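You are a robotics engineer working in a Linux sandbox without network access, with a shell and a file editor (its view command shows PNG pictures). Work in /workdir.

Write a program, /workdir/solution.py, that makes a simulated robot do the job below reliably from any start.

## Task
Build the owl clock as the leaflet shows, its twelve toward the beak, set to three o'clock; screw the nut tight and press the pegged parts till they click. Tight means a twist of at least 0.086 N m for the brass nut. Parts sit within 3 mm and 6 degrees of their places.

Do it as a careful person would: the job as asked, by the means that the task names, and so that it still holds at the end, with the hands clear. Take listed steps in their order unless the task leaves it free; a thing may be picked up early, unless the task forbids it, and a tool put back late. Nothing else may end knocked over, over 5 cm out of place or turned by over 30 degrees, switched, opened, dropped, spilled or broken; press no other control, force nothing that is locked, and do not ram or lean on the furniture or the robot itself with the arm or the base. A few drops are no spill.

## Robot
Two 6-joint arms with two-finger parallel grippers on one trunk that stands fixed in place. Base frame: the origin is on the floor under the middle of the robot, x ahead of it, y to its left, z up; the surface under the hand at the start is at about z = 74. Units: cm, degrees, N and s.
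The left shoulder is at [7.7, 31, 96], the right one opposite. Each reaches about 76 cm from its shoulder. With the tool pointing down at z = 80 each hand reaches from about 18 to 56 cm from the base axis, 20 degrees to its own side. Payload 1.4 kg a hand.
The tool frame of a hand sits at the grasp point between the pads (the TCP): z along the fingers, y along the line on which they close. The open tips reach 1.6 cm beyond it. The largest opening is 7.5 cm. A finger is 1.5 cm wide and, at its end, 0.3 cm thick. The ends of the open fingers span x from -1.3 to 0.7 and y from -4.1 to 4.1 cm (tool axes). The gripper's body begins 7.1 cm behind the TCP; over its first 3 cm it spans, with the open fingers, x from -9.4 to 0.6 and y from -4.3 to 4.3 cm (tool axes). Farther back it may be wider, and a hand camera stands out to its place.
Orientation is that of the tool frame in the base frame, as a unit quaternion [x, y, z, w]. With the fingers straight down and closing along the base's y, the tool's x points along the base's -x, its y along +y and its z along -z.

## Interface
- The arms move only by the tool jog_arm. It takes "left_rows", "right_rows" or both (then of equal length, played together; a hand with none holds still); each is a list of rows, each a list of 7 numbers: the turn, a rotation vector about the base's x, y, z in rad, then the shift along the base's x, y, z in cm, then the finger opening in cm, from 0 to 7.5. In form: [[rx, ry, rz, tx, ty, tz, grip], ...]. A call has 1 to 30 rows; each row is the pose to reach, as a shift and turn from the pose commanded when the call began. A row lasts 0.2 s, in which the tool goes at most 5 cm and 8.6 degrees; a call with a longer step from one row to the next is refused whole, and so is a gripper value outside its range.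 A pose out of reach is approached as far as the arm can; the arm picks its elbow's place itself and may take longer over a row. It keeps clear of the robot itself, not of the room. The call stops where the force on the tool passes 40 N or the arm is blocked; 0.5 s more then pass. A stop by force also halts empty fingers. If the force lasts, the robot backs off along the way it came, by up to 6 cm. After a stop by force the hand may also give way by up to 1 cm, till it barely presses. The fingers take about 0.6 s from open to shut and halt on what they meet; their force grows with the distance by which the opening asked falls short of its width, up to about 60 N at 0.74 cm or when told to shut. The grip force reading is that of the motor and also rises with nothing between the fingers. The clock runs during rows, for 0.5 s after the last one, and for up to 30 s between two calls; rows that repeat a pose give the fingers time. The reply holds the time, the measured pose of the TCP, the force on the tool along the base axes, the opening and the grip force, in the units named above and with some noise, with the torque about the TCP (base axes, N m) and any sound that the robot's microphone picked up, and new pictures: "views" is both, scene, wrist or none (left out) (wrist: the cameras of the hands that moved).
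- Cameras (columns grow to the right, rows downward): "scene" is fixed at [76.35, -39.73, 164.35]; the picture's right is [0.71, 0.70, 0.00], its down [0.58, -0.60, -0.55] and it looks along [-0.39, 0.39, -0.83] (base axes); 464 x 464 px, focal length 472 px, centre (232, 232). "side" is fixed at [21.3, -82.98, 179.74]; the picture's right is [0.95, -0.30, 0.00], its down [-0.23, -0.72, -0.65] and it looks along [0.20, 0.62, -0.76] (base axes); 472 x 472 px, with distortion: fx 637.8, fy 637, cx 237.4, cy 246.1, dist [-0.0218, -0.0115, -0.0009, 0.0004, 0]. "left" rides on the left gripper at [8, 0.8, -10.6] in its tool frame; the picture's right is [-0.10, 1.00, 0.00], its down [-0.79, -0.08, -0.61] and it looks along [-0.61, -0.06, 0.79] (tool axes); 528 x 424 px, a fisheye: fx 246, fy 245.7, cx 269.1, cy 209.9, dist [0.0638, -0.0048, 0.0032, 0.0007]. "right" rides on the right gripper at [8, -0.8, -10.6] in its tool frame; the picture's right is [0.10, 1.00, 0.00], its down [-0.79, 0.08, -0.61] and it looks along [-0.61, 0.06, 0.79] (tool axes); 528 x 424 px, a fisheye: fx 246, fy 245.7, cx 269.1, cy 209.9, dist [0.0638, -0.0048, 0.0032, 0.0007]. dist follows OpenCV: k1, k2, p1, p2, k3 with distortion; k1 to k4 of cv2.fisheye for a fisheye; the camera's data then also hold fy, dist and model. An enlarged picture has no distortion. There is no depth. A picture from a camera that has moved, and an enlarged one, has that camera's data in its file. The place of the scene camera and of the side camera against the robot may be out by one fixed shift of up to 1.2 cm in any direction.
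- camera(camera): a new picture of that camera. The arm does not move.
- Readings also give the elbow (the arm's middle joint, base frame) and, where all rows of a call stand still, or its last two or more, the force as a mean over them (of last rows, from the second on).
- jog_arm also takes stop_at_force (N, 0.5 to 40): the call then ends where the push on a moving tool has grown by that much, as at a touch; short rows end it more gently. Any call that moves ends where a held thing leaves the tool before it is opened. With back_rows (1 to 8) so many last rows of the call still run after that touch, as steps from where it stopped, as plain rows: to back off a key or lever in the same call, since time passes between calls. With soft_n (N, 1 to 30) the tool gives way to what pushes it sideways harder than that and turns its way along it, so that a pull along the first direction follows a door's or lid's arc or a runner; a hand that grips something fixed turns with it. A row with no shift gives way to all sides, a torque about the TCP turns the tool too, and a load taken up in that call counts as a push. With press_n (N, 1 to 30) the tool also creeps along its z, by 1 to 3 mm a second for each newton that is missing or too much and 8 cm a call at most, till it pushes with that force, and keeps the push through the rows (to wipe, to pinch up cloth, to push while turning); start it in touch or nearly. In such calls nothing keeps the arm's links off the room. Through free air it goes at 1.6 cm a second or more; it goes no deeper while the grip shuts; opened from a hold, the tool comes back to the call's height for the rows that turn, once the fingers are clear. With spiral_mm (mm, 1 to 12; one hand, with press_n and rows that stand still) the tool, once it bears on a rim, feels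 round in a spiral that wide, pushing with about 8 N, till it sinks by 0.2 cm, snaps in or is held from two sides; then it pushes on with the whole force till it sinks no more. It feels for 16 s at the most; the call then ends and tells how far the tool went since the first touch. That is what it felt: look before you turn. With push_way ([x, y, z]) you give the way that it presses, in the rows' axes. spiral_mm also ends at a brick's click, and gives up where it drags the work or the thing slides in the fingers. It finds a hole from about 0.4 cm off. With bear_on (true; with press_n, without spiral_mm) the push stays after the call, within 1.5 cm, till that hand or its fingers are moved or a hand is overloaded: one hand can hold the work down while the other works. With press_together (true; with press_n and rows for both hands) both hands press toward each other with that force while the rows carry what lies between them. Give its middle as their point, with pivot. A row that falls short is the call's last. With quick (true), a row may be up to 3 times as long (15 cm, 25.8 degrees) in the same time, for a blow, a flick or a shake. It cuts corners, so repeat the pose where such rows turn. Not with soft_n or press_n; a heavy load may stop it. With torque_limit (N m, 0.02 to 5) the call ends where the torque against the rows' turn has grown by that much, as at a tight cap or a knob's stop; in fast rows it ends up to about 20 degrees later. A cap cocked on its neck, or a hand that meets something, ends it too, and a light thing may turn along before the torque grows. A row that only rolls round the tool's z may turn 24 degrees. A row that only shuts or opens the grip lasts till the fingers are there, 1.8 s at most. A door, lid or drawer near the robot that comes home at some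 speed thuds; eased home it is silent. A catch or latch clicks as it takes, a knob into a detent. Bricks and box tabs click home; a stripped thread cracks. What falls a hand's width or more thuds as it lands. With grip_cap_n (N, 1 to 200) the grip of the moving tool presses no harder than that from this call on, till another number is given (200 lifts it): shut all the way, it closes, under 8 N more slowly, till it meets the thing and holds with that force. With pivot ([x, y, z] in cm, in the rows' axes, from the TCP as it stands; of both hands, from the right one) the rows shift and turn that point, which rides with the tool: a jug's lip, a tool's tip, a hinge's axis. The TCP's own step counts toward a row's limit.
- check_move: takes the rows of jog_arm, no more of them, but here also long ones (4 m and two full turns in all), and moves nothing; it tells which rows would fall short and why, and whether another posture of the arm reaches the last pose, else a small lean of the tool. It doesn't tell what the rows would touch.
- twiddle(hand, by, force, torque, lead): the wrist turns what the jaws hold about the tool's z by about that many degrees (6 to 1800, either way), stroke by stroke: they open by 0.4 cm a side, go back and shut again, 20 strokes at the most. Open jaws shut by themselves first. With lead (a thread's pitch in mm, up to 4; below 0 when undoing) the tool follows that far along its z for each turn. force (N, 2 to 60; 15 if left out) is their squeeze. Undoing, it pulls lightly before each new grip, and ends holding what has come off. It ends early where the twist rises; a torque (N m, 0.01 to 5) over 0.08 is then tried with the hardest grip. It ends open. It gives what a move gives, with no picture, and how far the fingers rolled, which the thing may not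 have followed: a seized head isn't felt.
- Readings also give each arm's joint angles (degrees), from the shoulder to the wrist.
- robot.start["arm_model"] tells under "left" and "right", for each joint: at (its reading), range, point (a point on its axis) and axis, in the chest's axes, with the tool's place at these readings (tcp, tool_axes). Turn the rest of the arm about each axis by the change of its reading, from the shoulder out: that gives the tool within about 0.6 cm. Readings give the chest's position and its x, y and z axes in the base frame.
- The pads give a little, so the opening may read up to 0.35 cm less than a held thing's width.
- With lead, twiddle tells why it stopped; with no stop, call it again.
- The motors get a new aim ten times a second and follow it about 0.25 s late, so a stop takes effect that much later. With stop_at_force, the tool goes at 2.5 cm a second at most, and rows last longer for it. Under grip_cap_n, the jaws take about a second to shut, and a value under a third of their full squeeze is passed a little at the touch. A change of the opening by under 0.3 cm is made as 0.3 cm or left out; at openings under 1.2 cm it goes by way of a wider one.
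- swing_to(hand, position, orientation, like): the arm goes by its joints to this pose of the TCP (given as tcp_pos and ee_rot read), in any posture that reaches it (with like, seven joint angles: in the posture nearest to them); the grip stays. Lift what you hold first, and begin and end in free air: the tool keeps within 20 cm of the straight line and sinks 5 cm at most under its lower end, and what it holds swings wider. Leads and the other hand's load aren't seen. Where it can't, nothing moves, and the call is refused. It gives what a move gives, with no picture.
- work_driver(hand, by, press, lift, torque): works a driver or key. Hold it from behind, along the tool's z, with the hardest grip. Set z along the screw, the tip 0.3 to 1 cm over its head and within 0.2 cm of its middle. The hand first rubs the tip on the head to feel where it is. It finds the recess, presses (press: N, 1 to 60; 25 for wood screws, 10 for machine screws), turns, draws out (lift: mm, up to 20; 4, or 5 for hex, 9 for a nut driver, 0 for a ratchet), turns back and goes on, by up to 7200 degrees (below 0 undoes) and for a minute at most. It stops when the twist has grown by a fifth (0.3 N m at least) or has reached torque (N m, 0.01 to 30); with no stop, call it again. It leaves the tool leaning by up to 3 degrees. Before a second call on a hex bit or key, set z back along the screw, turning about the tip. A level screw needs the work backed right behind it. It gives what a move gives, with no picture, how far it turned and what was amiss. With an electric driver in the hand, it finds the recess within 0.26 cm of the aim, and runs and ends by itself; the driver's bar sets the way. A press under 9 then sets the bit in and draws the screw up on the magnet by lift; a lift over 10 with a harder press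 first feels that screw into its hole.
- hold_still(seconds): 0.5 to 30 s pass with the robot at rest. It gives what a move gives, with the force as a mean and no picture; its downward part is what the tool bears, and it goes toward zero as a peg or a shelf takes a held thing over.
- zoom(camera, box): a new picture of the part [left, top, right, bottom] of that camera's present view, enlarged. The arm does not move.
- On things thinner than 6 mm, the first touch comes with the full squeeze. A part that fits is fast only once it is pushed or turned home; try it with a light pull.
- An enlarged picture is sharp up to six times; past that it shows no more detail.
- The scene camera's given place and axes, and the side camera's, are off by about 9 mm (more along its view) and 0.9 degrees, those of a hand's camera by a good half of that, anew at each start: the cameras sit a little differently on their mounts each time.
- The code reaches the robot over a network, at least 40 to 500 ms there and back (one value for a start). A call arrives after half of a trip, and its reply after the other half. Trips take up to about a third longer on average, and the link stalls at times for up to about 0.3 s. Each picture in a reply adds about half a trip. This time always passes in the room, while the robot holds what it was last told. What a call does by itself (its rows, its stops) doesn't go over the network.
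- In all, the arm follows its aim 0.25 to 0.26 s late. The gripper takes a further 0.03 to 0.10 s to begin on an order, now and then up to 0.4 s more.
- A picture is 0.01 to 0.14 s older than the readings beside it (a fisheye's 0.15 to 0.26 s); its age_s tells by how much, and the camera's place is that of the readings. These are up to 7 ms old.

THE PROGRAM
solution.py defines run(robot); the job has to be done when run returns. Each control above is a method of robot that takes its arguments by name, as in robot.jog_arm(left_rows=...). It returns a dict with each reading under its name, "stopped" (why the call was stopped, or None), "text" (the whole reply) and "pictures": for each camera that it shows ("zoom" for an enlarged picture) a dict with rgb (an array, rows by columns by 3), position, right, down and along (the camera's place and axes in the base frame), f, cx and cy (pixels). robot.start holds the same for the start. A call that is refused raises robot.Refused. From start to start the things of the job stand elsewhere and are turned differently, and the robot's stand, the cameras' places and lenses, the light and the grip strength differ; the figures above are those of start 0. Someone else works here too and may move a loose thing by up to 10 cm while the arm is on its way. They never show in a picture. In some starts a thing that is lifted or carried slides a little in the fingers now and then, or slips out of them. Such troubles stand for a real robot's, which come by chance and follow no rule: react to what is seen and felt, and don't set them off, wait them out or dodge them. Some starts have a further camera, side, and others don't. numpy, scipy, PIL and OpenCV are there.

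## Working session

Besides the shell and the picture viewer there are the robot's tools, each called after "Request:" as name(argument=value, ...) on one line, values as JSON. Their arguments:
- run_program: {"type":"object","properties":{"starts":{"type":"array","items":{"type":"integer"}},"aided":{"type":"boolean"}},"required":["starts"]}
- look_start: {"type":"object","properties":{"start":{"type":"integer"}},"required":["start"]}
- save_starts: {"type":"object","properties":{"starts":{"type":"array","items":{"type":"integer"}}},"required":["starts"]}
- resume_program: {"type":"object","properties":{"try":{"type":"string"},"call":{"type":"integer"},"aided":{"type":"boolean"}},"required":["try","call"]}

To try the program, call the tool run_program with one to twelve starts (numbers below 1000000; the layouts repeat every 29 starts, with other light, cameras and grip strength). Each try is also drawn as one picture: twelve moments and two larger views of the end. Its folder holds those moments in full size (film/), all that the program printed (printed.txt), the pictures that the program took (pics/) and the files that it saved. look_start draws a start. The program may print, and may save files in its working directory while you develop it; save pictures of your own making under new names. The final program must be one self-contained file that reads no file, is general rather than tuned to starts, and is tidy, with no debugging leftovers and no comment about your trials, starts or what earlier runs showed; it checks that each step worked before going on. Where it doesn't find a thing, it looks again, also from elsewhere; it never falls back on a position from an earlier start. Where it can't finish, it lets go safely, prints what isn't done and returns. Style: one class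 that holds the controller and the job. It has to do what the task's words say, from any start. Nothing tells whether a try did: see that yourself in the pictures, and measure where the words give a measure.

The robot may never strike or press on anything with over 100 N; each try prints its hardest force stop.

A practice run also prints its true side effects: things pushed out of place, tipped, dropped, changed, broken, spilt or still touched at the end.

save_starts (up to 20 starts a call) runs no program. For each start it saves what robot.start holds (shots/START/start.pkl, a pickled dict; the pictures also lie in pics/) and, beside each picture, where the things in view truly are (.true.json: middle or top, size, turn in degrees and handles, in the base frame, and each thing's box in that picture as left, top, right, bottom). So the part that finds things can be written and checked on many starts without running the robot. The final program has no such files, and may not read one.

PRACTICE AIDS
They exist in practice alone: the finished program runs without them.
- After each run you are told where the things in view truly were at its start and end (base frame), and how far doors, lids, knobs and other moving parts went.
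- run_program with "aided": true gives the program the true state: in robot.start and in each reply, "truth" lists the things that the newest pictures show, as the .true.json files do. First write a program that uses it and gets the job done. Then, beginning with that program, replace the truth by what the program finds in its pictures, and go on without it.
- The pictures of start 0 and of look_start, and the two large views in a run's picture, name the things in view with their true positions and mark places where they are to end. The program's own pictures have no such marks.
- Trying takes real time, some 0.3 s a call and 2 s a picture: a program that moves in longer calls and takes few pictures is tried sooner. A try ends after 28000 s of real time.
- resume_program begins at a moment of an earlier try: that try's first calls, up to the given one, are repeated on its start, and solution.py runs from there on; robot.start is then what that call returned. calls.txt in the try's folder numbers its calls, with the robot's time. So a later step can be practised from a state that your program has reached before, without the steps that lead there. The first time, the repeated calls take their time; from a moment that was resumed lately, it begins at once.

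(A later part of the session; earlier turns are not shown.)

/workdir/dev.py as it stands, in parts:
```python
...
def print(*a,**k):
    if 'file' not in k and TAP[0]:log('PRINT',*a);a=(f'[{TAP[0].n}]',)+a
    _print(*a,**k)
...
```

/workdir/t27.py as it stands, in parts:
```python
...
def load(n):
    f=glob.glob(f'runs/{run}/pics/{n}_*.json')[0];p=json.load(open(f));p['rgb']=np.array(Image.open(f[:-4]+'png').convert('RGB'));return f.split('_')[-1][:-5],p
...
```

```bash
cd /workdir && ls runs/044_start87/pics | head -24; python - <<'E'
import json,glob
for f in sorted(glob.glob('runs/044_start87/pics/*.json'))[:22]:
    d=json.load(open(f))
    if isinstance(d,dict) and 'position' in d: print(f.split('/')[-1],[round(x,1) for x in d['position']])
    elif isinstance(d,list): print(f.split('/')[-1],[(t['centre']) for t in d if t['name']=='owl board'])
E
sed -n 620,1200p final.py
```

```text
000_left.json
000_left.png
000_right.json
000_right.png
000_scene.json
000_scene.png
000_side.json
000_side.png
007_right.json
007_right.png
009_zoom.json
009_zoom.png
011_zoom.json
011_zoom.png
013_right.json
013_right.png
016_right.json
016_right.png
018_right.json
018_right.png
021_right.json
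021_right.png
023_right.json
023_right.png
000_left.json [19.8, 45.2, 108.7]
000_right.json [22.7, -13.8, 110.4]
000_scene.json [69.6, -48.8, 160.0]
000_side.json [8.1, -74.7, 184.6]
007_right.json [22.5, -4.6, 105.8]
009_zoom.json [22.5, -4.5, 105.8]
011_zoom.json [22.5, -4.5, 105.8]
013_right.json [22.6, -4.5, 105.8]
016_right.json [32.1, -1.0, 99.2]
018_right.json [28.9, 5.0, 96.3]
021_right.json [38.4, -2.8, 94.8]
023_right.json [31.6, -1.1, 91.2]
026_right.json [46.3, 3.2, 94.9]
030_right.json [34.0, 13.9, 95.6]
033_right.json [32.1, -3.1, 89.9]
036_right.json [15.6, -22.1, 106.5]
037_zoom.json [15.6, -22.1, 106.5]
038_zoom.json [15.6, -22.1, 106.5]
039_zoom.json [15.6, -22.1, 106.5]
040_zoom.json [15.6, -22.1, 106.5]
041_zoom.json [15.6, -22.1, 106.5]
042_zoom.json [15.6, -22.1, 106.5]
def find_blobs(view):
    """Patches of one colour: the middle of each, the kinds that it may be, and whether it lies free."""
    ground = view['bare'] | view['blue']
    blobs = []
    for colour in ('navy', 'dark', 'white', 'warm'):
        closed = cv2.morphologyEx(view[colour], cv2.MORPH_CLOSE, np.ones((3, 3)))
        for contour in cv2.findContours(closed, cv2.RETR_LIST, cv2.CHAIN_APPROX_NONE)[0]:
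            area = (len(contour) / 2 - cv2.contourArea(contour, True)) * MAP_CELL ** 2
            hull = cv2.convexHull(contour)
            if colour == 'warm' and area > 4 and cv2.contourArea(hull) * MAP_CELL ** 2 > 60:
                contour, area = hull, cv2.contourArea(hull) * MAP_CELL ** 2  # the face's ring may show broken
            kinds = [kind for kind, (own, usual) in LOOKS.items() if own == colour and .3 < area / usual < 2.2]
            if not kinds:
                continue
            low, high = np.maximum(contour.min(0)[0] - 8, 0), contour.max(0)[0] + 9
            window = slice(low[1], high[1]), slice(low[0], high[0])
            patch = cv2.drawContours(np.zeros_like(ground[window]), [contour - low], 0, 1, cv2.FILLED)
            ring = grown(patch, 1.4) > grown(patch, .7)
            shown = view['shown'][window][ring]
            free = (shown.mean() > .6 and ground[window][ring].sum() > .7 * shown.sum()
                    and view['shown'][window][patch > 0].mean() > .6)
            blobs.append(Record(middle=MAP_POINTS[window][patch > 0].mean(0), kinds=kinds, area=area, free=free))
    return blobs


# ------------------------------------------------------------------ grasps and places

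def grasp_table(kind):
    """Ways to hold a part: the point between the pads, the fingers' heading, the width, the
    heights between which the pads bear, and a cost."""
    def ways(x, y, headings, width, low, high, cost=0.):
        return [Record(x=x, y=y, heading=h * DEG, width=width, low=low, high=high, cost=cost) for h in headings]

    any_way = range(0, 360, 15)
    if kind == 'board':
        return [way for x, h in ((0, 90), (0, 270), (2, 0), (-2, 180)) for way in ways(x, 0, [h], 6.04, 1.35, 1.83)]
    if kind == 'wing':
        return ways(0, 0, (90, 270), 3.53, .17, .9)
    if kind == 'foot':
        return ways(0, -.35, (0, 180), 2.88, .17, .85) + ways(0, -1.05, (90, 270), 3.66, .17, .85, 1)
    if kind == 'beak':
        return (ways(0, -.53, (0, 180), 2.81, .2, 1.2, .3) + ways(-.22, .24, (64.3, 244.3), 2.49, .2, 1.2)
                + ways(.22, .24, (115.7, 295.7), 2.49, .2, 1.2))
    if kind == 'movement':
        return ways(0, 0, (90, 270), 5.1, 1.12, 1.6) + ways(0, 0, any_way, .99, 1.95, 2.7, 4.5)
    if kind == 'face':
        return [way for h in any_way for side in (-90, 90)
                for way in ways(5.8 * np.cos(h * DEG), 5.8 * np.sin(h * DEG), [h + side], .6, .58, 1.3)]
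    if kind in POINTERS:
        askew = [abs(np.cos(h * DEG)) for h in any_way]
        return [way for h, share in zip(any_way, askew)
                for way in ways(0, 0, [h], 1.57, *((.17, .75, share) if share < .6 else (.36, .75, 3)))]
    width, high = dict(eye=(5.2, .9), pupil=(2.39, .95), nut=(2.4, .75), cap=(1.29, .75))[kind]
    return ways(0, 0, any_way, width, .17, high)


def tool_on_part(way, lean):
    """The tool's pose in the part's frame, with the pads' bearing patch centred on the grasp point."""
    profile = np.array([[.796, 0, -1.222], [.779, 0, 1.47], [-.292, 0, 1.508], [-1.378, 0, .272]])
    ahead, _, up = apply(upright(0, 0, 0, lean=lean), profile).T
    tip = up.argmin()
    level = up[tip] + .6 * (way.high - way.low)
    middle = (np.interp(level, up[tip::-1], ahead[tip::-1]) + np.interp(level, up[tip:], ahead[tip:])) / 2
    return flat(way.x, way.y, way.low, way.heading) @ upright(-middle, 0, -up[tip], lean=lean)


LEANS = np.array([0, 8, 16, 24, 32, 39, 45, 51]) * DEG
GRASPS = {kind: [Record(**vars(way), lean=lean, tool=tool_on_part(way, lean))
                 for way in grasp_table(kind) for lean in LEANS] for kind in MODELS if kind not in FALLEN}


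def waist_grasp(kind, heading, lean):
    """A grasp of a pupil or cap so near the fingertips that they stay off the table at any lean."""
    height, width = apply(resting(kind), [0, 0, WAIST])[2], np.ptp(MODELS[kind][0].corners[:, 1])
    return Record(heading=heading, width=width, low=0., high=height + .3, lean=lean, cost=0.,
                  tool=upright(0, 0, height, heading, lean) @ pose((-.27, 0, -1.24)))


# A fallen part turns by a quarter or more when it is taken leaning backward and set down leaning far forward.
TAKING_LEANS, SETTING_LEANS = np.array([-39, 8, 24, 39]) * DEG, np.array([51, 60, 68]) * DEG
GRASPS |= {kind: [waist_grasp(kind, heading * DEG, lean) for heading in range(0, 360, 15 if kind in ROUND else 180)
                  for lean in TAKING_LEANS if kind in ROUND or heading == 0 or lean > 0]
           for kind in FALLEN if kind not in STANDING}
FLAT = 'wing', 'foot', 'beak', 'hour', 'minute'
GRASPS |= {'overturned ' + kind: [Record(**vars(way), lean=lean, tool=tool_on_part(way, lean))
                                  for way in grasp_table(kind) if way.cost <= 1 for lean in TAKING_LEANS]
           for kind in FLAT}


def setting_grasp(model, grasp, lean):
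    """The pose at which the tool, turned to a new lean, stands a part on its edge where it could also lie."""
    tool = upright(0, 0, 0, lean=lean)
    corners = np.vstack([apply(tool @ inverse(grasp.tool), corners_of(model)),
                         apply(raised(tool, -.1), finger_points(0))])
    ahead, _, low = corners[corners[:, 2].argmin()]
    stand = flat(*middle_of(model), 0, grasp.heading) @ flat(model[0].radius - ahead, 0, -low)
    return Record(width=grasp.width, tool=stand @ tool)


def touch_table(x, y, z, gap):
    """Ways to set the fingertips on a point of a part."""
    ways = [Record(x=x, y=y, heading=heading * DEG, width=gap, low=z, high=z) for heading in range(0, 360, 15)]
    return [Record(**vars(way), lean=lean, tool=tool_on_part(way, lean)) for way in ways for lean in LEANS]


def finger_points(*gaps):
    """Points on the fingers at these openings, in the tool's frame."""
    return np.vstack([FINGER_POINTS * [1, side, 1] + [0, side * gap / 2, 0] for gap in gaps for side in (-1, 1)])


def drag_touches(model, way):
    """Ways to slide a part in a direction of its own frame: with the fingers behind it, or their tips in a hole."""
    along = flat(*middle_of(model), 0, way + np.pi)
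    behind, aside, up = apply(inverse(along), np.vstack([body.points for body in model])).T
    touches = [touch for touch in touch_table(0, 0, .1, 1.) if abs(np.sin(touch.heading)) < .8]
    for touch in touches:
        x, _, z = apply(touch.tool, finger_points(touch.width)).T
        offset = behind[np.abs(aside) < 1].max() + max(.45 - x[z < .4].min(), -x[z < up.max()].min())
        touch.tool, touch.cost = along @ flat(offset) @ touch.tool, 3 * abs(np.sin(touch.heading))
    holes = [body.middle - [0, 0, .1] for body in model if body.lines == 'hole' and body.radius < .7]
    return touches + [Record(**vars(touch), cost=8.) for middle in holes for touch in touch_table(*middle, 0.)[1::3]
                      if touch.lean > 20 * DEG]


SHAFT_TOP = 6.4


def step(kind, x, y, z, top=SHAFT_TOP, yaw=0.):
    """One step of the leaflet: a part's place on the board and the top of the peg or shaft that it goes over.

    slack is how far off it may land, sunk how far past the top it is surely on, and stop how high
    above its place it may stand before it is pressed or let go.
    """
    return Record(kind=kind, place=flat(x, y, z, yaw), top=top, part=None, tried=[], drags=[], misses=0,
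                  clicks=kind not in ('eye', 'face', 'nut'), sunk=.23 if kind == 'cap' else .3,
                  slack=dict(movement=.1, face=.25, nut=.2, hour=.12, minute=.08, cap=.07).get(kind, .14),
                  stop=dict(eye=.2, face=.3, nut=.95).get(kind, .5))


def leaflet_steps():
    return [step('wing', 8.8, .7, 1.2, 2.1), step('wing', -8.8, .7, 1.2, 2.1),
            step('foot', 3.4, -8.1, 1.2, 2.1), step('foot', -3.4, -8.1, 1.2, 2.1),
            step('beak', 0, 8.3, 1.2, 2.1),
            step('eye', 3.6, 11.5, 1.2, 2.9), step('eye', -3.6, 11.5, 1.2, 2.9),
            step('pupil', 3.6, 11.5, 2.1, 2.9), step('pupil', -3.6, 11.5, 2.1, 2.9),
            step('movement', 0, 0, 1.2, 1.83), step('face', 0, 0, 2.8), step('nut', 0, 0, 3.2),
            step('hour', 0, 0, 4.1, yaw=-90 * DEG), step('minute', 0, 0, 4.95), step('cap', 0, 0, 5.8)]


# For a press from above: the height of a part's top, and the opening that straddles its peg or shaft.
TOPS = dict(wing=(.9, 1.2), foot=(.9, 1.), beak=(1.2, 0.), eye=(.9, 2.), pupil=(1.37, 0.), movement=(1.6, 3.4),
            hour=(.8, .8), minute=(.8, .7), cap=(1.1, 0.))
# ------------------------------------------------------------------ the controller and the job

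# An arm's errors: of its base, joint zeros, sag, backlash, the tool's seat, and a rest that wanders.
BASE, ZERO, SAG, BACKLASH, SEAT, WANDER = (slice(6 * k, 6 * k + 6) for k in range(6))
ARM_SPREAD = np.r_[.7, .7, .9, np.array([.8, 1.2, .8, 1, 1, 1, 2, 2, 1.5, .01, .05, .08, .3, .3, .01,
                                         .15, .1, .06, .1, .12, .06]) * DEG,
                   .3, .3, .3, np.array([.5, .5, 4, .05, .05, .06, .1, .08, .08]) * DEG]
ARM_USUAL = np.r_[np.zeros(15), np.array([.4, .3, 0, -.2, -.1, 0, -.03, -.13, -.02]) * DEG, np.zeros(12)]
FRICTION = np.array([.5, 1.3, 1.1, .8, .75, .75]) * DEG
STIFFNESS, PLAY = np.array([80, 80, 80, 10, 10, 10]), .2 * DEG
WAYS, RUN_UP, EASE = np.array([1, 1, 1, -1, 1, 1]), 3 * DEG, FRICTION * [.4, .6, .6, .6, .4, .6]
LEAST_ELBOW = ELBOW_BEND + 12 * DEG
REGRASP_COST = 3.
HOVER, TIGHT_SPARE = .5, .6
HELD_SPREAD = np.array([.04, .06, .04, .6 * DEG, 1.5 * DEG, 1.5 * DEG])
SLID_SPREAD = np.array([.3, .08, .3, 1.5 * DEG, 8 * DEG, 3 * DEG])
TILT_SPREAD, STEEP_TILTS = np.array([.3, .08, .08]), circle(35 * DEG, 8)
OFFSETS = np.array(list(itertools.product(np.linspace(-.36, .36, 25), repeat=2)))
JIGGLE = np.array([[0, 0, 0], [0, 0, 0], [1, 0, 0], [-1, 0, 0], [0, 1, 0], [0, -1, 0]]) * .1
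CARRY_GRIP, NUT_GRIP, FIRM_GRIP = 30, 32, 55
NUT_PITCH, NUT_RUN, NUT_HOLD, NUT_TWIST = .1, .6, .36, .15
TROUBLES = InterruptedError, RuntimeError, ValueError, IndexError


@contextlib.contextmanager
def going_on():
    """Reports a setback, which is raised as an InterruptedError, and lets the work go on."""
    try:
        yield
    except InterruptedError as setback:
        print(f'Setback: {setback}.')


class OwlClockBuilder:
    """Finds the parts, carries each to its place on the board and makes it fast."""

    def __init__(self, robot):
        self.robot = robot
        self.reply = robot.start
        self.state = np.tile(ARM_USUAL, 2)
        self.spread = np.diag(np.tile(ARM_SPREAD, 2) ** 2)
        self.arms = [self.describe_arm(index, hand) for index, hand in enumerate(HANDS)]
        self.things = []
        self.board = None
        self.steps = leaflet_steps()
        self.working = self.arms[0]
        self.clicked = False
        self.cut_short = False
        self.knocks = 0
        self.lost_at = None
        self.twists = []
        self.flaws = []
        self.known_table = np.zeros((0, 2))
        self.bad_spots = np.zeros((0, 2))

    # -------------------------------------------------------------- where the arms are

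    def describe_arm(self, index, hand):
        start = self.robot.start
        model = start['arm_model'][hand]
        chest = np.subtract(start[hand + '_tcp_pos'], model['tcp'])
        shoulder = chest + [*model['point'][0][:2], model['point'][1][2]]
        q = self.joint_angles(hand, model['at'])
        limits = np.sort([self.joint_angles(hand, ends) for ends in np.transpose(model['range'])], axis=0)
        tool = forward(shoulder, q)
        mount = inverse(tool) @ self.camera_reading(start['pictures'][hand])
        return Record(hand=hand, shoulder=shoulder, limits=limits,
                      errors=np.arange(36) + 36 * index, q=q, aim=tool, anchored=False, pull=np.zeros(6),
                      friction=np.array([FRICTION, -FRICTION]), given_mount=mount, mount=mount,
                      gap=start[hand + '_finger_gap'], grip=7.5, holds=None, approaches=0)

    @staticmethod
    def joint_angles(hand, readings):
        """The six joint angles, those of the mirrored right arm counted like the left arm's."""
        q = np.array(readings)[[0, 1, 3, 4, 5, 6]] * DEG
        return q if hand == 'left' else q * [-1, 1, 1, 1, -1, -1] + [0, 0, 0, 0, np.pi, 0]

    @staticmethod
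    def camera_reading(picture):
        axes = np.array([picture['right'], picture['down'], picture['along']]).T
        return pose(picture['position'], Rotation.from_matrix(axes).as_matrix())

    @staticmethod
    def bending(errors, q, pull):
        """By how much the joints truly differ from their readings; pull tells which way each last went."""
        pitch = np.cumsum(q[..., 1:4], -1) - [0, ELBOW_BEND, 0]
        load = np.zeros(q.shape)
        load[..., 3:0:-1] = np.cumsum((np.sin(pitch) * [7.5, 5, 1.4])[..., ::-1], -1)
        load[..., 4] = .6 * np.cos(q[..., 4]) * np.cos(pitch[..., 2])
        return errors[ZERO] + errors[SAG] * load + errors[BACKLASH] * pull + errors[WANDER]

    def tool(self, arm, state=None, q=None):
        """Where the fingers truly are, or would be at the readings q."""
        errors = (self.state if state is None else state)[arm.errors]
        q = arm.q if q is None else q
        chain = forward((0, 0, 0), q + self.bending(errors, q, arm.pull))
        return nudge(nudge(pose(arm.shoulder), errors[BASE]) @ chain, errors[SEAT])

    def camera(self, arm, state=None):
        return self.tool(arm, state) @ arm.mount

    def solve(self, arm, T, pull=0.):
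        """The readings at which the fingers truly are at T (one pose or many), and the reach to spare."""
< truncated lines 302-361 >
...*(aim - arm.aim)[:3, 3], arm.grip] for aim in batch]
            reply = self.robot.jog_arm(**{arm.hand + '_rows': np.array(numbers).tolist()}, **options)
            arm.aim = batch[-1]
            self.note(reply)
            short_row = re.search(r'out of reach.*?row (\d+)', reply['text'])
            self.cut_short = bool(reply['stopped']) or 'out of reach' in reply['text']
            if self.cut_short:
                still_pressing = pressing and short_row and not reply['stopped']
                arm.aim = batch[int(short_row[1]) - 1] if still_pressing else forward(arm.shoulder, arm.q)
                arm.anchored = False
                break
        self.check_hold(arm)
        if reply['stopped'] and not pressing:
            self.knocks += 'force' in reply['stopped']
            raise (RuntimeError if self.knocks > 2 else InterruptedError)('the hand was stopped on its way')

    def anchor(self, arm):
        """After a call that ended early, makes the commanded pose known again by commanding the present one."""
        if arm.anchored:
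            return
        here = forward(arm.shoulder, arm.q)
        try:
            reply = self.robot.swing_to(hand=arm.hand, position=here[:3, 3].tolist(),
                                        orientation=Rotation.from_matrix(here[:3, :3]).as_quat().tolist(),
                                        like=list(self.reply[arm.hand + '_joint angles']))
        except self.robot.Refused:
            return
        arm.aim, arm.anchored = here, not reply['stopped']
        self.note(reply)

    def glide(self, arm, path, speed=3.5):
        """Follows a path of joint angles smoothly, each motor leading by its joint's friction."""
        path = np.array(path)
        path += np.outer(np.maximum(0, LEAST_ELBOW - path[:, 2]), [0, -.5, 1, -.5, 0, 0])
        path = np.array([arm.q, *np.clip(path, arm.limits[0] + 2.5 * DEG, arm.limits[1] - 2.5 * DEG)])
        places = np.array([forward(arm.shoulder, q)[:3, 3] for q in path])
        lengths = np.maximum(np.linalg.norm(np.diff(places, axis=0), axis=1),
                             np.linalg.norm(np.diff(path, axis=0), axis=1) / (2.5 * DEG))
        marks = np.r_[0, np.cumsum(lengths + 1e-6)]
        left, pace, ticks = 0., .3, []
        while left < marks[-1]:
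            ticks.append(marks[-1] - left)
            left += min(pace, speed, 1.2 + np.sqrt(1.2 * (marks[-1] - left)))
            pace *= 1.6
        lead = backward(arm.shoulder, arm.aim)[0] - arm.q
        rest, aims = arm.q, []
        for tick in ticks[::-1]:
            q = np.array([np.interp(tick, marks, column) for column in path.T])
            moving = np.abs(q - rest) > .08 * DEG
            lead = np.where(moving, np.where(q > rest, *arm.friction), lead + rest - q)
            rest = np.where(moving, q, rest)
            aims.append(forward(arm.shoulder, q + lead))
            lead = lead + q - rest
        self.play(arm, aims + aims[-1:])

    def line(self, arm, start, end):
        """Joint angles along the straight line between two true poses."""
        step = step_between(start, end)
        count = int(max(np.linalg.norm(step[:3]) / 2, np.linalg.norm(step[3:]) / (8 * DEG))) + 1
        return [self.joints_for(arm, nudge(start, step * k / count)) for k in range(1, count + 1)]

    def set_grip(self, arm, opening, **options):
        arm.grip = float(np.clip(opening, 0, 7.5))
        self.play(arm, [arm.aim], **options)

    # -------------------------------------------------------------- where the things are

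    def add_thing(self, kind, place, on=None):
        """Gives a thing six slots in the filter: x, y and yaw, and a rise and two tilts that are mostly nil."""
        thing = Record(kind=kind, model=MODELS[kind], slots=len(self.state) + np.arange(6), on=None, z=TABLE,
                       tilted=False, strayed=self.lost_at is not None, done=False,
                       taken=None, in_hand=None, slid=False, width=0.)
        self.state = np.r_[self.state, np.zeros(6)]
        self.spread = np.pad(self.spread, (0, 6))
        self.things.append(thing)
        self.put(thing, place, on)
        return thing

    def put(self, thing, place, on=None, spread=1.):
        """Takes the thing to lie level at this place, known to spread cm, on the table or on a thing."""
        local = place if on is None else inverse(self.place(on)) @ place
        thing.on, thing.z, thing.tilted = on, local[2, 3], False
        self.state[thing.slots] = local[0, 3], local[1, 3], yaw_of(local), 0, 0, 0
        self.spread[thing.slots] = self.spread[:, thing.slots] = 0
        self.loosen(thing, spread)

    def loosen(self, thing, spread):
        turn = 1e-3 if thing.kind in ROUND else spread / (8 if thing.kind == 'board' else 3)
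        self.spread[thing.slots, thing.slots] += np.r_[spread, spread, turn, TILT_SPREAD * thing.tilted] ** 2

    def tilt(self, thing, place):
        """Takes the thing to lie tilted as this pose is, at a height that is known only roughly."""
        local = place if thing.on is None else inverse(self.place(thing.on)) @ place
        tilts = unit(np.cross([0, 0, 1], local[:3, 2])) * np.arccos(min(1, local[2, 2]))
        self.state[thing.slots[[2, 4, 5]]] = yaw_of(pose(turn=-tilts) @ local), *tilts[:2]
        thing.tilted = True
        self.loosen(thing, 0)

    def place(self, thing, state=None):
        for arm in self.arms:
            if arm.holds is thing:
                return self.tool(arm, state=state) @ thing.in_hand
        x, y, yaw, rise, *tilts = (self.state if state is None else state)[thing.slots]
        local = pose((x, y, thing.z + rise), (*tilts, 0)) @ flat(yaw=yaw)
        return local if thing.on is None else self.place(thing.on, state) @ local

    def snap(self, arm, points=None):
        """A picture by the hand's camera, enlarged on the world points if some are given."""
        if points is None:
            picture = self.listen(self.robot.camera(camera=arm.hand))['pictures'][arm.hand]
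        else:
            lens = self.robot.start['pictures'][arm.hand]
            size = np.array(lens['rgb'].shape[1::-1])
            pixels = np.clip(project(lens, apply(inverse(self.camera(arm)), points)), 0, size)
            half = np.clip(np.ptp(pixels, axis=0).max() / 2, 64, 150)
            middle = np.clip((pixels.max(0) + pixels.min(0)) / 2, half + 1, size - half - 1)
            corners = [int(v) for v in np.r_[middle - half, middle + half]]
            picture = self.listen(self.robot.zoom(camera=arm.hand, box=corners))['pictures']['zoom']
        self.note_joints(arm, backward(arm.shoulder, self.camera_reading(picture) @ inverse(arm.given_mount))[0])
        return dict(picture, smooth=cv2.GaussianBlur(picture['rgb'].astype('f4'), (0, 0), .7))

    def bounds(self, thing, margin):
        """World points round a thing, that far outside it."""
        ring = stack(circle(margin, 8), 0)
        return apply(self.place(thing), (corners_of(thing.model)[:, None] + ring).reshape(-1, 3))

    @staticmethod
    def hand_screens(arm):
        """The hand and what it holds, with poses in its camera's frame."""
        hand = inverse(arm.mount)
        held = [(arm.holds.model, hand @ arm.holds.in_hand, .12)] if arm.holds else []
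        return [(gripper_model(arm.gap), hand, .1), (GRIPPER_BODY, hand, .3)] + held

    def screens(self, arm, seen):
        """What may hide a thing from the arm's camera, with poses in the camera's frame."""
        back = inverse(self.camera(arm))
        near = [thing for thing in self.lying(seen) if thing is not self.board
                and np.linalg.norm((self.place(thing) - self.place(seen))[:2, 3]) < 25]
        return (self.hand_screens(arm)[:2 if seen is arm.holds else 3]
                + [(thing.model, back @ self.place(thing), .4 if thing.kind == 'face' and not seen.on else .12)
                   for thing in near])

    @staticmethod
    def fit_floor(thing, T):
        """The covariance that the faults of a model leave in a fit at T, however sharp the picture."""
        large = thing.kind == 'board'
        depth = np.r_[inverse(T)[:3, 3], 0, 0, 0] * (.001 if large else max(.006, .012 / thing.model[0].radius))
        return np.outer(depth, depth) + np.diag(np.r_[[.012] * 3, [(.06 if large else .6) * DEG] * 3] ** 2)

    def measure(self, arm, picture, thing, span=0., near=None):
        """Fits a lying thing in a picture and, if the fit is good, updates the filter with it.

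        The thing is sought up to span from where it is thought to be, or from the pose near.
        """
        guess = inverse(self.camera(arm)) @ self.place(thing)
        slots, below = arm.errors, thing
        while below:
            slots, below = np.r_[slots, below.slots], below.on
        slope = np.zeros((6, len(self.state)))
        for slot in slots:
            state = self.state.copy()
            state[slot] += TINY
            slope[:, slot] = step_between(guess, inverse(self.camera(arm, state)) @ self.place(thing, state)) / TINY
        large, floor, screens = thing.kind == 'board', self.fit_floor(thing, guess), self.screens(arm, thing)
        start = guess if near is None else inverse(self.camera(arm)) @ near
        if span:
            turns = [0.] if thing.kind in ROUND else np.arange(-2, 3) * (1.5 if large else 6) * DEG
            start = search_plane(picture, thing.model, start, span, turns, screens)
        leeway = .3 + span + np.linalg.norm((start - guess)[:3, 3])
        loose = slope @ self.spread @ slope.T + floor
        rest = TILT_SPREAD if thing.tilted else (.02, .001, .001)
        loose += np.diag([leeway, leeway, *rest, 1e-3 if thing.kind in ROUND else .1 + leeway / 8]) ** 2
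        reaches = FAR if np.sqrt(loose[2, 2]) > .3 or not (large or span) else NEAR
        fit = fit_edges(picture, thing.model, guess, loose, screens, start, reaches)
        if fit.score < .5 or fit.count < (60 if large else 14):
            return None
        for _ in range(2):
            expected = slope @ self.spread @ slope.T + floor
            weights = np.linalg.inv(expected)
            narrowed = np.linalg.inv(fit.information + weights)
            step = narrowed @ fit.evidence
            fit.surprise = step @ weights @ step + (step - fit.step) @ fit.information @ (step - fit.step)
            if fit.surprise < 30:
                break
            if large and (fit.score < .62 or fit.count < 110):
                return None
            self.loosen(thing, leeway)
            self.spread[arm.errors[WANDER], arm.errors[WANDER]] += (3 * ARM_SPREAD[WANDER]) ** 2
        else:
            return None
        gain = self.spread @ slope.T @ weights
        self.state += gain @ step
        self.spread -= gain @ (expected - narrowed) @ gain.T
        self.spread = (self.spread + self.spread.T) / 2
        return fit

    def mind_tab(self, arm, picture, part):
        """Turns the loose movement's square by quarters, so that its tab lies where the picture shows it."""
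        seen = inverse(self.camera(arm)) @ self.place(part)
        marks = tab_marks(picture, seen, self.screens(arm, part))
        self.state[part.slots[2]] += np.argmax(marks * [1.3, 1, 1, 1]) * np.pi / 2

    def measure_held(self, arm, picture=None):
        """Fits the held part in a picture: as it was taken, unless it fits clearly better as having slid."""
        def fit_with(spread, starts, reaches):
            freedom = to_part @ np.diag(spread ** 2) @ to_part.T + floor / 2
            if part.kind in ROUND:
                freedom[5] = freedom[:, 5] = [0, 0, 0, 0, 0, 1e-8]
            fit = max((fit_edges(picture, part.model, guess, freedom + floor, screens, hand @ start, reaches)
                       for start in starts), key=lambda fit: fit.score)
            weighed = np.linalg.solve(freedom + floor, fit.step)
            fit.in_hand = nudge(part.taken, freedom @ weighed)
            fit.score *= fit.count >= 14 and fit.step @ weighed < 20
            return fit

        part, hand = arm.holds, inverse(arm.mount)
        picture = picture or self.snap(arm, self.bounds(part, 1))
        guess, to_part = hand @ part.taken, np.kron(np.eye(2), part.taken[:3, :3].T)
        floor, screens = self.fit_floor(part, guess), self.screens(arm, part)
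        fit = max((fit_with(HELD_SPREAD, [part.in_hand], reaches) for reaches in (NEAR[2:], NEAR)),
                  key=lambda fit: fit.score)
        if fit.score < .85:
            slid = fit_with(SLID_SPREAD, [pose((x, 0, z), (0, tilt * DEG, 0)) @ part.taken for x in (-.5, 0, .5)
                                          for z in (0, .5) for tilt in (-10, 0, 10)], FAR)
            if slid.score > max(.5, fit.score + .12):
                fit, part.taken, part.slid = slid, slid.in_hand, True
        if fit.score < .5:
            return None
        part.in_hand = fit.in_hand
        return fit

    def calibrate_camera(self, arm):
        """Finds how the camera sits on the hand from pictures of the fingers."""
        given = inverse(arm.given_mount)
        spread = np.diag([.5, .5, .5, .007, .007, .007]) ** 2
        information, evidence, start = np.linalg.inv(spread), np.zeros(6), None
        for opening in (7.5, 4.5, 2):
            self.set_grip(arm, opening)
            model = gripper_model(arm.gap)
            tips = apply(self.tool(arm), stack(circle(arm.gap / 2 + 2), 0))
            picture = self.snap(arm, None if start is None else tips)
            fit = fit_edges(picture, model, given, spread, [(GRIPPER_BODY, given, .5)], start,
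                            (25, *FAR) if start is None else NEAR)
            if fit.score > .5:
                information, evidence = information + fit.information, evidence + fit.evidence
                start = nudge(given, np.linalg.solve(information, evidence))
                arm.mount = inverse(start)
        self.set_grip(arm, 7.5)

    # -------------------------------------------------------------- keeping clear

    def lying(self, without=None):
        return [thing for thing in self.things
                if thing is not without and all(thing is not arm.holds for arm in self.arms)]

    def relief(self, without=None, margin=.25):
        """A map of the heights of the lying things, each grown by the margin."""
        heights = np.full(MAP_SHAPE, TABLE, 'f4')
        solids = [(apply(self.place(thing), body.corners), body.opaque) for thing in self.lying(without)
                  if without is None or thing.on is not without for body in thing.model]
        for corners, filled in sorted(solids, key=lambda item: item[0][:, 2].max()):
            outline = cv2.convexHull(map_cells(corners).astype('i4')[:, ::-1].copy())
            cv2.drawContours(heights, [outline], 0, float(corners[:, 2].max()), cv2.FILLED if filled else 1)
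        return grown(heights, margin)

    @staticmethod
    def gaps(heights, tools, points):
```

```bash
cd /workdir && sed -n 1200,1600p final.py
```

```text
    def gaps(heights, tools, points):
        """How far points, riding with one tool pose or many, stay above a map of heights."""
        world = points @ np.swapaxes(tools[..., :3, :3], -1, -2) + tools[..., None, :3, 3]
        cells = map_cells(world)
        return world[..., 2] - heights[cells[..., 0], cells[..., 1]]

    def clearance(self, heights, tools, points):
        return self.gaps(heights, tools, points).min(-1)

    @staticmethod
    def hand_points(arm, *gaps):
        """Points on the fingers at these openings, on the gripper's body and on the camera, in the tool's frame."""
        return np.vstack([finger_points(*gaps), GRIPPER_FRONT, apply(arm.mount, stack(box(0, 0, 1.3), -2.6, -1.3, 0))])

    def load_points(self, arm):
        """Points on the hand and on what it holds, in the tool's frame."""
        points = self.hand_points(arm, arm.gap, arm.grip)
        if arm.holds is None:
            return points
        return np.vstack([points] + [apply(arm.holds.in_hand, body.points[::4]) for body in arm.holds.model])

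    def park(self, arm):
        self.travel(arm, upright(27, arm.shoulder[1] * 1.5, 94, np.sign(arm.shoulder[1]) * 35 * DEG), 88)

    def use(self, arm):
        """Gives this arm the table: the other one goes aside. Its stops may have reset this arm's command."""
        if self.working is not arm:
            self.park(self.working)
            self.working, arm.anchored = arm, False

    def route(self, arm, goal, height):
        """The joints' path that rises over what lies on the way, swings across and comes down to the goal."""
        start = self.tool(arm)
        q0, q1 = arm.q, self.joints_for(arm, goal)
        shares = np.linspace(0, 1, int(np.abs(q1 - q0).max() / (2 * DEG)) + 2)
        swing = np.array([forward(arm.shoulder, q0 + share * (q1 - q0)) for share in shares])
        swing[:, :3, 3] += np.c_[1 - shares, shares] @ np.array([start - swing[0], goal - swing[-1]])[:, :3, 3]
        heights = self.relief(margin=1.5)
        if np.linalg.norm((goal - start)[:2, 3]) > 6:
            heights = np.maximum(heights, TABLE + (2.9 if arm.holds else 6.4))
        above = self.clearance(heights, swing, self.load_points(arm))
        height = max(height, (swing[:, 2, 3] - above).max() + 1.3)
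        swing[:, 2, 3] = np.interp(shares, (0, 1), (max(height, start[2, 3]), max(height, goal[2, 3])))
        first, last = (raised(T, max(0, height - T[2, 3])) for T in (start, goal))
        return [*self.line(arm, start, first), *self.joints_for(arm, swing[1:-1]), self.joints_for(arm, last),
                *self.line(arm, last, goal)]

    def travel(self, arm, goal, height=0.):
        """Takes the hand to a goal. Where the arm falls short, it draws in and sets out anew."""
        self.use(arm)
        arm.approaches = 0
        for _ in range(3):
            self.anchor(arm)
            self.glide(arm, self.route(arm, goal, height))
            if not self.cut_short:
                return
            self.anchor(arm)
            self.glide(arm, [arm.q + np.array([0, -14, 12, 2, 0, 0]) * DEG])
        raise InterruptedError('the arm does not get to where it is needed')

    def shift(self, arm, goal, speed=3.5):
        """Goes straight to the goal."""
        self.glide(arm, self.line(arm, self.tool(arm), goal), speed)

    def rise(self, arm, height):
        self.shift(arm, raised(self.tool(arm), height))

    # -------------------------------------------------------------- fine moves

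    def play_joints(self, arm, aims, pressing=False):
        aims = np.clip(aims, arm.limits[0] + 1.5 * DEG, arm.limits[1] - 1.5 * DEG)
        self.play(arm, [forward(arm.shoulder, q) for q in aims], pressing)

    def slopes(self, arm, q):
        """How fast the tool rises as each joint turns."""
        heights = np.array([self.tool(arm, q=q + change)[2, 3] for change in PROBES])
        return (heights[1:] - heights[0]) / TINY

    def approach(self, arm, goal, height):
        """Backs off upward and comes to stand a height above a goal, by the shoulder alone short of it.

        Every joint arrives from its usual side, so that its friction and backlash are known.
        """
        if not arm.anchored:
            self.rise(arm, 1)
            self.anchor(arm)
        if np.linalg.norm(step_between(self.tool(arm), goal)[3:5]) > 3.5 * DEG:
            self.rise(arm, 1.5)
            self.shift(arm, raised(goal, height + 2))
        side = (WAYS < 0).astype(int), np.arange(6)
        q = self.joints_for(arm, goal, WAYS)
        q[1] += height / self.slopes(arm, q)[1]
        end = q + arm.friction[side]
        away = end - WAYS * (RUN_UP + 2 * FRICTION)
        rising = np.where([0, 1, 1, 0, 0, 0], away, backward(arm.shoulder, arm.aim)[0])
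        arm.approaches += 1
        rest = end - WAYS * EASE
        self.play_joints(arm, [rising, away, away, *np.linspace(end - WAYS * RUN_UP, end, 6), end, rest, rest])
        if self.cut_short:
            raise InterruptedError('the arm has no room to work')
        arm.pull = WAYS
        learned = arm.friction[side] + np.clip(q - arm.q, -.8 * DEG, .8 * DEG) / min(8, .7 + arm.approaches)
        arm.friction[side] = np.clip(learned, WAYS * FRICTION - 1.3 * DEG, WAYS * FRICTION + 1.3 * DEG)

    def landing(self, arm, goal, load=np.eye(4)):
        """How far off the tool, or a load in it, will be when the shoulder alone has brought it down to a goal."""
        q = arm.q.copy()
        for _ in range(2):
            q[1] += (goal - self.tool(arm, q=q) @ load)[2, 3] / self.slopes(arm, q)[1]
        return (self.tool(arm, q=q) @ load - goal)[:2, 3]

    def dip(self, arm, depth):
        """Lowers the tool by the shoulder alone, while friction holds the other joints."""
        rest = backward(arm.shoulder, arm.aim)[0]
        end = rest.copy()
        end[1] = max(rest[1], arm.q[1] + arm.friction[0, 1]) - depth / self.slopes(arm, arm.q)[1]
        self.play_joints(arm, [*np.linspace(rest, end, 7)[1:], end])

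    def come_down(self, arm, goal, height, wide=.2, deep=.33):
        """After an approach, lowers the tool to the goal; anew where it would land too wide or has sunk too deep."""
        for attempt in range(9):
            if np.linalg.norm(self.landing(arm, goal)) < wide + .025 * attempt:
                for share in (.9, 1, 1):
                    depth = (self.tool(arm) - goal)[2, 3]
                    if depth > .07:
                        self.dip(arm, share * depth - max(0, depth - 2) / 5)
                if (goal - self.tool(arm))[2, 3] < deep:
                    return
            self.approach(arm, goal, height)
        raise InterruptedError('the hand does not settle where it should')

    def strain(self, arm, force, q):
        """By how much each motor has to be set off from its joint to press straight down with a force."""
        return -force * self.slopes(arm, q) / 100 / STIFFNESS

    def push(self, arm, force):
        lead = np.where(WAYS > 0, *arm.friction) * [.4, 1, 1, 1, .4, .4]
        start, end = backward(arm.shoulder, arm.aim)[0], arm.q + lead + self.strain(arm, force, arm.q)
        self.play_joints(arm, [*np.linspace(start, end, 5)[1:], end], pressing=True)

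    def relax(self, arm):
        """Takes the push off."""
        self.play_joints(arm, np.linspace(backward(arm.shoulder, arm.aim)[0], arm.q, 5)[1:], pressing=True)

    # -------------------------------------------------------------- planning

    def eased(self, part):
        """A part's place, but higher if it lies tilted: a fingertip may then graze the ground."""
        return raised(self.place(part), .3 * part.tilted)

    def opening(self, part, grasp):
        """The widest opening with which the fingers come down round a part, clear of the things beside it."""
        for spare in (6.5, 5., 3.5, 2., 1.1)[0 if part.kind == 'movement' else 3:]:
            gap, heights = min(7.5, grasp.width + spare), self.relief(part, min(.5, spare / 4))
            if self.clearance(heights, self.eased(part) @ grasp.tool, finger_points(gap)) > .05:
                return gap
        return grasp.width + TIGHT_SPARE

    def grasp_costs(self, arm, grasps, places, maps, spare):
        """For a part lying at each of the places, what each grasp costs; inf where it can't be done."""
        tools = places[..., None, :, :] @ np.array([grasp.tool for grasp in grasps])
        room = np.minimum(self.room(arm, tools), self.room(arm, raised(tools, 3)) + .1)
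        costs = np.where(room > 0, 4 * (1 - np.minimum(room, 1)) ** 2, np.inf)
        for index, grasp in enumerate(grasps):
            points = self.hand_points(arm, grasp.width, min(7.5, grasp.width + spare))
            for heights, penalty in zip(maps, (np.inf, 1.5)):
                open_ = np.isfinite(costs[..., index])
                if open_.any():
                    blocked = self.clearance(heights, tools[..., index, :, :][open_], points) < .05
                    costs[..., index][open_] += np.where(blocked, penalty, 0)
        return costs

    @staticmethod
    def fitting_costs(grasps):
        return np.array([grasp.cost + ((grasp.lean / DEG - 5) / 10) ** 2 for grasp in grasps])

    def goal_of(self, job):
        """Where a step's part belongs. The parts on the shaft are centred on the movement."""
        goal = self.place(self.board) @ job.place
        if job.top > 6:
            goal[:2, 3] = self.place(self.named('movement')[0])[:2, 3]
        return goal

    def named(self, kind):
        return [thing for thing in self.things if own_kind(thing.kind) == kind]

    def placing_costs(self, arm, job, part):
        """What each grasp costs at a step's place, and the turn that a round part should have there."""
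        grasps = GRASPS[job.kind]
        maps = [self.relief(part, margin) for margin in (.2, .5)]
        costs = self.grasp_costs(arm, grasps, self.goal_of(job)[None], maps, .9)[0]
        costs += self.fitting_costs(grasps)
        if job.kind == 'nut':
            strokes = self.plan_strokes(self.goal_of(job))
            costs += [abs(wrap(self.heading(self.goal_of(job) @ grasp.tool) - strokes.start + .3))
                      if strokes.arm is arm and strokes.lean == grasp.lean else np.inf for grasp in grasps]
        turns = np.zeros(len(grasps))
        if job.kind in ROUND:
            best = costs.reshape(-1, len(LEANS)).argmin(0) * len(LEANS) + np.arange(len(LEANS))
            best = np.resize(best, len(grasps))
            turns = np.array([grasps[b].heading - grasp.heading for b, grasp in zip(best, grasps)])
            costs = costs[best]
        return costs, turns

    def free_spots(self, part, yaws):
        """Poses on the table, between the things, where the part could be laid down, and if possible none failed."""
        outlines = [apply(self.place(thing), body.corners)[:, :2] for thing in self.things for body in thing.model]
        self.known_table = cv2.convexHull(np.vstack(outlines + [self.known_table]).astype('f4'))[:, 0]
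        spots = np.array([flat(x, y, TABLE, yaw) for x in np.arange(24, 56, 2.) for y in np.arange(-34, 56, 2.)
                          if cv2.pointPolygonTest(self.known_table, (x, y), True) > 3 for yaw in yaws])
        points = np.vstack([body.points[::3] for body in part.model] + [np.zeros((1, 3))]) * [1, 1, 0]
        free = self.clearance(self.relief(part, 1.6), spots, points) > -.01
        good = free & np.all(np.linalg.norm(spots[:, None, :2, 3] - self.bad_spots, axis=2) > 6, axis=1)
        return spots[good if good.any() else free]

    def surroundings(self, part):
        """The maps of heights that a hand at a part must and should keep clear of."""
        return [self.relief(part, margin) for margin in (.3, .9)]

    def picking_costs(self, arm, job, part, maps):
        """What each grasp costs where the part lies. Once dragging has been tried, tight ones are allowed."""
        grasps, here = GRASPS[part.kind], self.eased(part)
        tries = [sum(hand is arm and tried is grasp for hand, tried in job.tried) for grasp in grasps]
        costs = self.grasp_costs(arm, grasps, here[None], maps, 1.1)[0]
        if job.drags:
            tight = self.grasp_costs(arm, grasps, here[None], [self.relief(part, 0)], TIGHT_SPARE)[0]
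            costs = np.minimum(costs, tight + 12)
        return costs + 1.5 * np.array(tries)

    def plan(self, job, part):
        """The cheapest next move for a part: to its place, or to a spot where it can be taken anew."""
        if part.kind != job.kind:
            return min((self.plan_righting(arm, job, part) for arm in self.arms), key=lambda plan: plan.cost)
        grasps, here, maps = GRASPS[job.kind], self.place(part), self.surroundings(part)
        plans, picks, ends = [], [], []
        for arm in self.arms:
            picking = self.picking_costs(arm, job, part, maps)
            placing, turns = self.placing_costs(arm, job, part)
            best = (picking + placing).argmin()
            plans.append(Record(cost=picking[best] + placing[best], arm=arm, part=part, grasp=grasps[best],
                                turn=turns[best], spot=None))
            picking += [grasp.cost / 3 + (grasp.lean / DEG / 35) ** 2 + 2 * (grasp.lean > 48 * DEG) for grasp in grasps]
            picks += [(picking[k], arm, grasps[k]) for k in picking.argsort()[:5] if np.isfinite(picking[k])]
            ends += [(placing[k], arm, grasps[k]) for k in placing.argsort()[:24] if np.isfinite(placing[k])]
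        least = min((end[0] for end in ends), default=np.inf) + REGRASP_COST
        if picks and min(plan.cost for plan in plans) > least:
            spots = self.free_spots(part, [0] if part.kind in ROUND else np.arange(0, 360, 20) * DEG)
            onward = np.min([cost + self.grasp_costs(arm, [grasp], spots, maps, 1.1)[:, 0]
                             for cost, arm, grasp in ends], axis=0)
            onward += np.linalg.norm(spots[:, :2, 3] - here[:2, 3], axis=1) / 60
            order = onward.argsort()[:400]
            for cost, arm, grasp in picks:
                yaws = np.arange(0, 360, 30) * DEG if job.kind in ROUND else np.zeros(1)
                turned = spots[order, None] @ spin(2, yaws)
                total = cost + onward[order, None] + self.grasp_costs(arm, [grasp], turned, maps, 1.1)[..., 0]
                best = np.unravel_index(total.argmin(), total.shape)
                plans.append(Record(cost=total[best] + REGRASP_COST, arm=arm, part=part, grasp=grasp,
                                    turn=0., spot=turned[best]))
        return min(plans, key=lambda plan: plan.cost)

    def plan_righting(self, arm, job, part):
        """The move that turns a fallen part toward upright by a quarter or more, or else lays it better for that."""
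        maps, grasps = self.surroundings(part), GRASPS[part.kind]
        picking = self.picking_costs(arm, job, part, maps) + [grasp.cost for grasp in grasps]
        turning = np.array([grasp.lean < 0 for grasp in grasps])
        spots = self.free_spots(part, np.arange(0, 360, 20) * DEG)
        distances, plans = np.linalg.norm((spots - self.place(part))[:, :2, 3], axis=1), []
        for best in (np.where(turning == wanted, picking, np.inf).argmin() for wanted in (True, False)):
            grasp = grasps[best]
            ends, again = [grasp], grasps[0]
            if turning[best]:
                leans = SETTING_LEANS if job.kind in FLAT else SETTING_LEANS[:1]
                ends, again = [setting_grasp(part.model, grasp, lean) for lean in leans], grasp
            costs = self.grasp_costs(arm, [*ends, again], spots, maps, 1.1)
            later = costs[:, -1].clip(0, 3) if turning[best] else 2 * costs[:, -1] + 7
            costs = costs[:, :-1] + (later + distances / 30)[:, None] - .5 * np.arange(len(ends))
            spot, end = np.unravel_index(costs.argmin(), costs.shape)
            plans.append(Record(cost=picking[best] + costs.min(), arm=arm, part=part, grasp=grasp,
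                                spot=spots[spot] @ ends[end].tool @ inverse(grasp.tool)))
        return min(plans, key=lambda plan: plan.cost)

    def plan_sweep(self, corners, ways, height, part=None):
        """The arm and the tool's two end poses for pushing a thing at a height, in the freest of some directions."""
        heights, plans = self.relief(part, .5), []
        ground = (corners[:, 2] - self.gaps(self.relief(part, 0), np.eye(4), corners)).min()
        touches, top = touch_table(0, 0, ground + height, 0.), corners[corners[:, 2] > corners[:, 2].max() - .9]
        for way, arm in itertools.product(ways, self.arms):
            along = flat(*top.mean(0)[:2], 0, way)
            behind = apply(inverse(along), corners)[:, 0].min()
            places = np.array([along @ flat(behind + ahead) for ahead in (-2, 0, 2.5)])
            crowd = (self.gaps(heights, pose(3 * along[:3, 0]), corners) < -.3).mean()
            costs = self.grasp_costs(arm, touches, places, [heights], 0).max(0)
            costs += [6 * crowd + 2 * abs(np.cos(touch.heading)) + touch.lean ** 2 for touch in touches]
            start, end = places[::2] @ touches[costs.argmin()].tool
            plans.append(Record(cost=costs.min(), arm=arm, way=way, start=start, end=end))
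        return min(plans, key=lambda plan: plan.cost)

    def plan_drag(self, job, part):
        """The arm, the touch and the free way by which a part is best slid to where it can be taken, or None."""
        here, grasps, maps = self.place(part), GRASPS[part.kind], self.surroundings(part)
        footprint = np.vstack([body.points[::3] for body in part.model]) * [1, 1, 0]
        bare, plans = self.relief(part, 0), []
        for way in np.arange(0, 360, 20) * DEG:
            spots = np.array([pose(length * flat(yaw=way)[:3, 0]) @ here for length in range(15)])
            overlaps = (self.gaps(bare, spots, footprint) < -.3).sum(1)
            spots = spots[np.logical_and.accumulate(overlaps <= overlaps[0] + 1)][::2]
            if len(spots) < 2:
                continue
            ease = np.min([np.minimum((self.grasp_costs(arm, grasps, raised(spots, .3 * part.tilted), maps, 1.1)
                                       + self.fitting_costs(grasps) / 3).min(1),
                                      8 + np.linalg.norm(spots[:, :2, 3] - arm.shoulder[:2], axis=1) / 8)
                           for arm in self.arms], axis=0)
            ends = 2 * ease + .2 * np.arange(len(spots)) + 4 * sum(abs(wrap(way - tried)) < .5 for tried in job.drags)
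            ends[2:] += 2 * np.logical_or.accumulate(self.clearance(maps[1], spots[2:], footprint) < -.3)
            touches = drag_touches(part.model, way - yaw_of(here))
            for arm in self.arms:
                costs = np.maximum.accumulate(self.grasp_costs(arm, touches, spots, maps, 0)) + ends[:, None]
                costs = costs[1:] + [touch.cost for touch in touches]
                spot, touch = np.unravel_index(costs.argmin(), costs.shape)
                plans.append(Record(cost=costs.min(), arm=arm, touch=touches[touch], way=way, spot=spots[spot + 1]))
        return min((plan for plan in plans if np.isfinite(plan.cost)), key=lambda plan: plan.cost, default=None)

    def working_costs(self, places):
        """For the board at each of the places, how hard its pegs are to reach."""
        return sum(np.min([self.grasp_costs(arm, GRASPS[job.kind], places @ job.place, [], 0)
                           + self.fitting_costs(GRASPS[job.kind]) for arm in self.arms], axis=(0, 2)).clip(0, 99)
                   for job in self.steps if job.kind != 'face' and job.part is None)

    def plan_board_shift(self):
        """The arm, grasp and spot for a small shift of the board that brings far pegs within reach, or None."""
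        here, grasps, heights = self.place(self.board), GRASPS['board'], self.relief(self.board, .8)
        present = self.working_costs(here[None])[0]
        if present < 70:
            return None
        middle = flat(*middle_of(self.board.model))
        outline = np.vstack([body.points[::3] for body in self.board.model[:4]]) * [1, 1, 0]
        ways = np.array([[here @ middle @ flat(share * x, share * y, 0, share * turn * DEG) @ inverse(middle)
                          for share in (.4, .7, 1)] for x, y in np.vstack([circle(4, 12), circle(2, 6), [0, 0]])
                         for turn in range(-24, 25, 8)])
        spots = ways[self.clearance(heights, ways, outline).min(1) > -.01, -1]
        if not len(spots):
            return None
        costs = np.array([self.grasp_costs(arm, grasps, spots, [heights], 1.1)
                          + self.grasp_costs(arm, grasps, here[None], [heights], 1.1) for arm in self.arms])
        costs += self.fitting_costs(grasps) / 3 + self.working_costs(spots)[:, None]
        arm, spot, grasp = np.unravel_index(costs.argmin(), costs.shape)
        return Record(arm=self.arms[arm], grasp=grasps[grasp], spot=spots[spot]) if costs.min() < present else None

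    # -------------------------------------------------------------- finding the things

    def viewpoint(self, arm, target, back, height, turn=0., lean=8 * DEG):
        """The pose at a height that stands back from a target, or as near to that as the arm gets."""
        away, heading = target[:2] - arm.shoulder[:2], bearing(arm.shoulder, target) + turn
        for distance in np.arange(max(np.linalg.norm(away) - back, 25), 24, -1.):
            T = upright(*(arm.shoulder[:2] + distance * unit(away)), height, heading, lean)
            if self.room(arm, T) > .3:
                break
        return T

    @staticmethod
    def overviews(arm):
        """Poses from which the arm's half of the table shows: its middle, near, far and far middle part."""
        side = np.sign(arm.shoulder[1])
        views = (33, 10, 99, 20, 22), (27, 32, 99, 0, 20), (47, 32, 97, 0, 28), (46, 12, 96, 20, 26)
        return [upright(x, 10 + side * y, z, -side * yaw * DEG, lean * DEG) for x, y, z, yaw, lean in views]

    def go_to_view(self, arm, view, height=0.):
        """Takes the hand to a pose from which to look, or as far toward it as the arm gets."""
        with going_on():
            self.travel(arm, view, height)
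        self.check_hold(arm)

    def look_at(self, arm, thing, span=0.):
        """Measures a thing in an enlarged picture. A wide search also checks the movement's tab."""
        picture = self.snap(arm, self.bounds(thing, 1 + span))
        fit = self.measure(arm, picture, thing, span)
        if fit and thing.kind == 'movement' and span > 1.5:
            self.mind_tab(arm, picture, thing)
        return fit

    def look_at_board(self, arm):
        """Measures the board from where the hand is, also where it has been moved."""
        picture = self.snap(arm)
        fit = self.board and self.measure(arm, picture, self.board)
        if fit and fit.score > .62:
            return fit
        found = find_board(top_view(picture, self.camera(arm), self.hand_screens(arm)))
        if found is None:
            return fit
        if self.board is None:
            self.board = self.add_thing('board', found)
            self.loosen(self.board, 4)
        return self.measure(arm, picture, self.board, 1.4, found) or fit

    def seek_board(self, arm):
        """Looks for the board from higher and higher up."""
        views = [self.viewpoint(arm, self.place(self.board)[:3, 3], 6, 91, 0, 16 * DEG)] if self.board else []
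        for view in views + self.overviews(arm):
            self.go_to_view(arm, view)
            if self.look_at_board(arm):
                return
```

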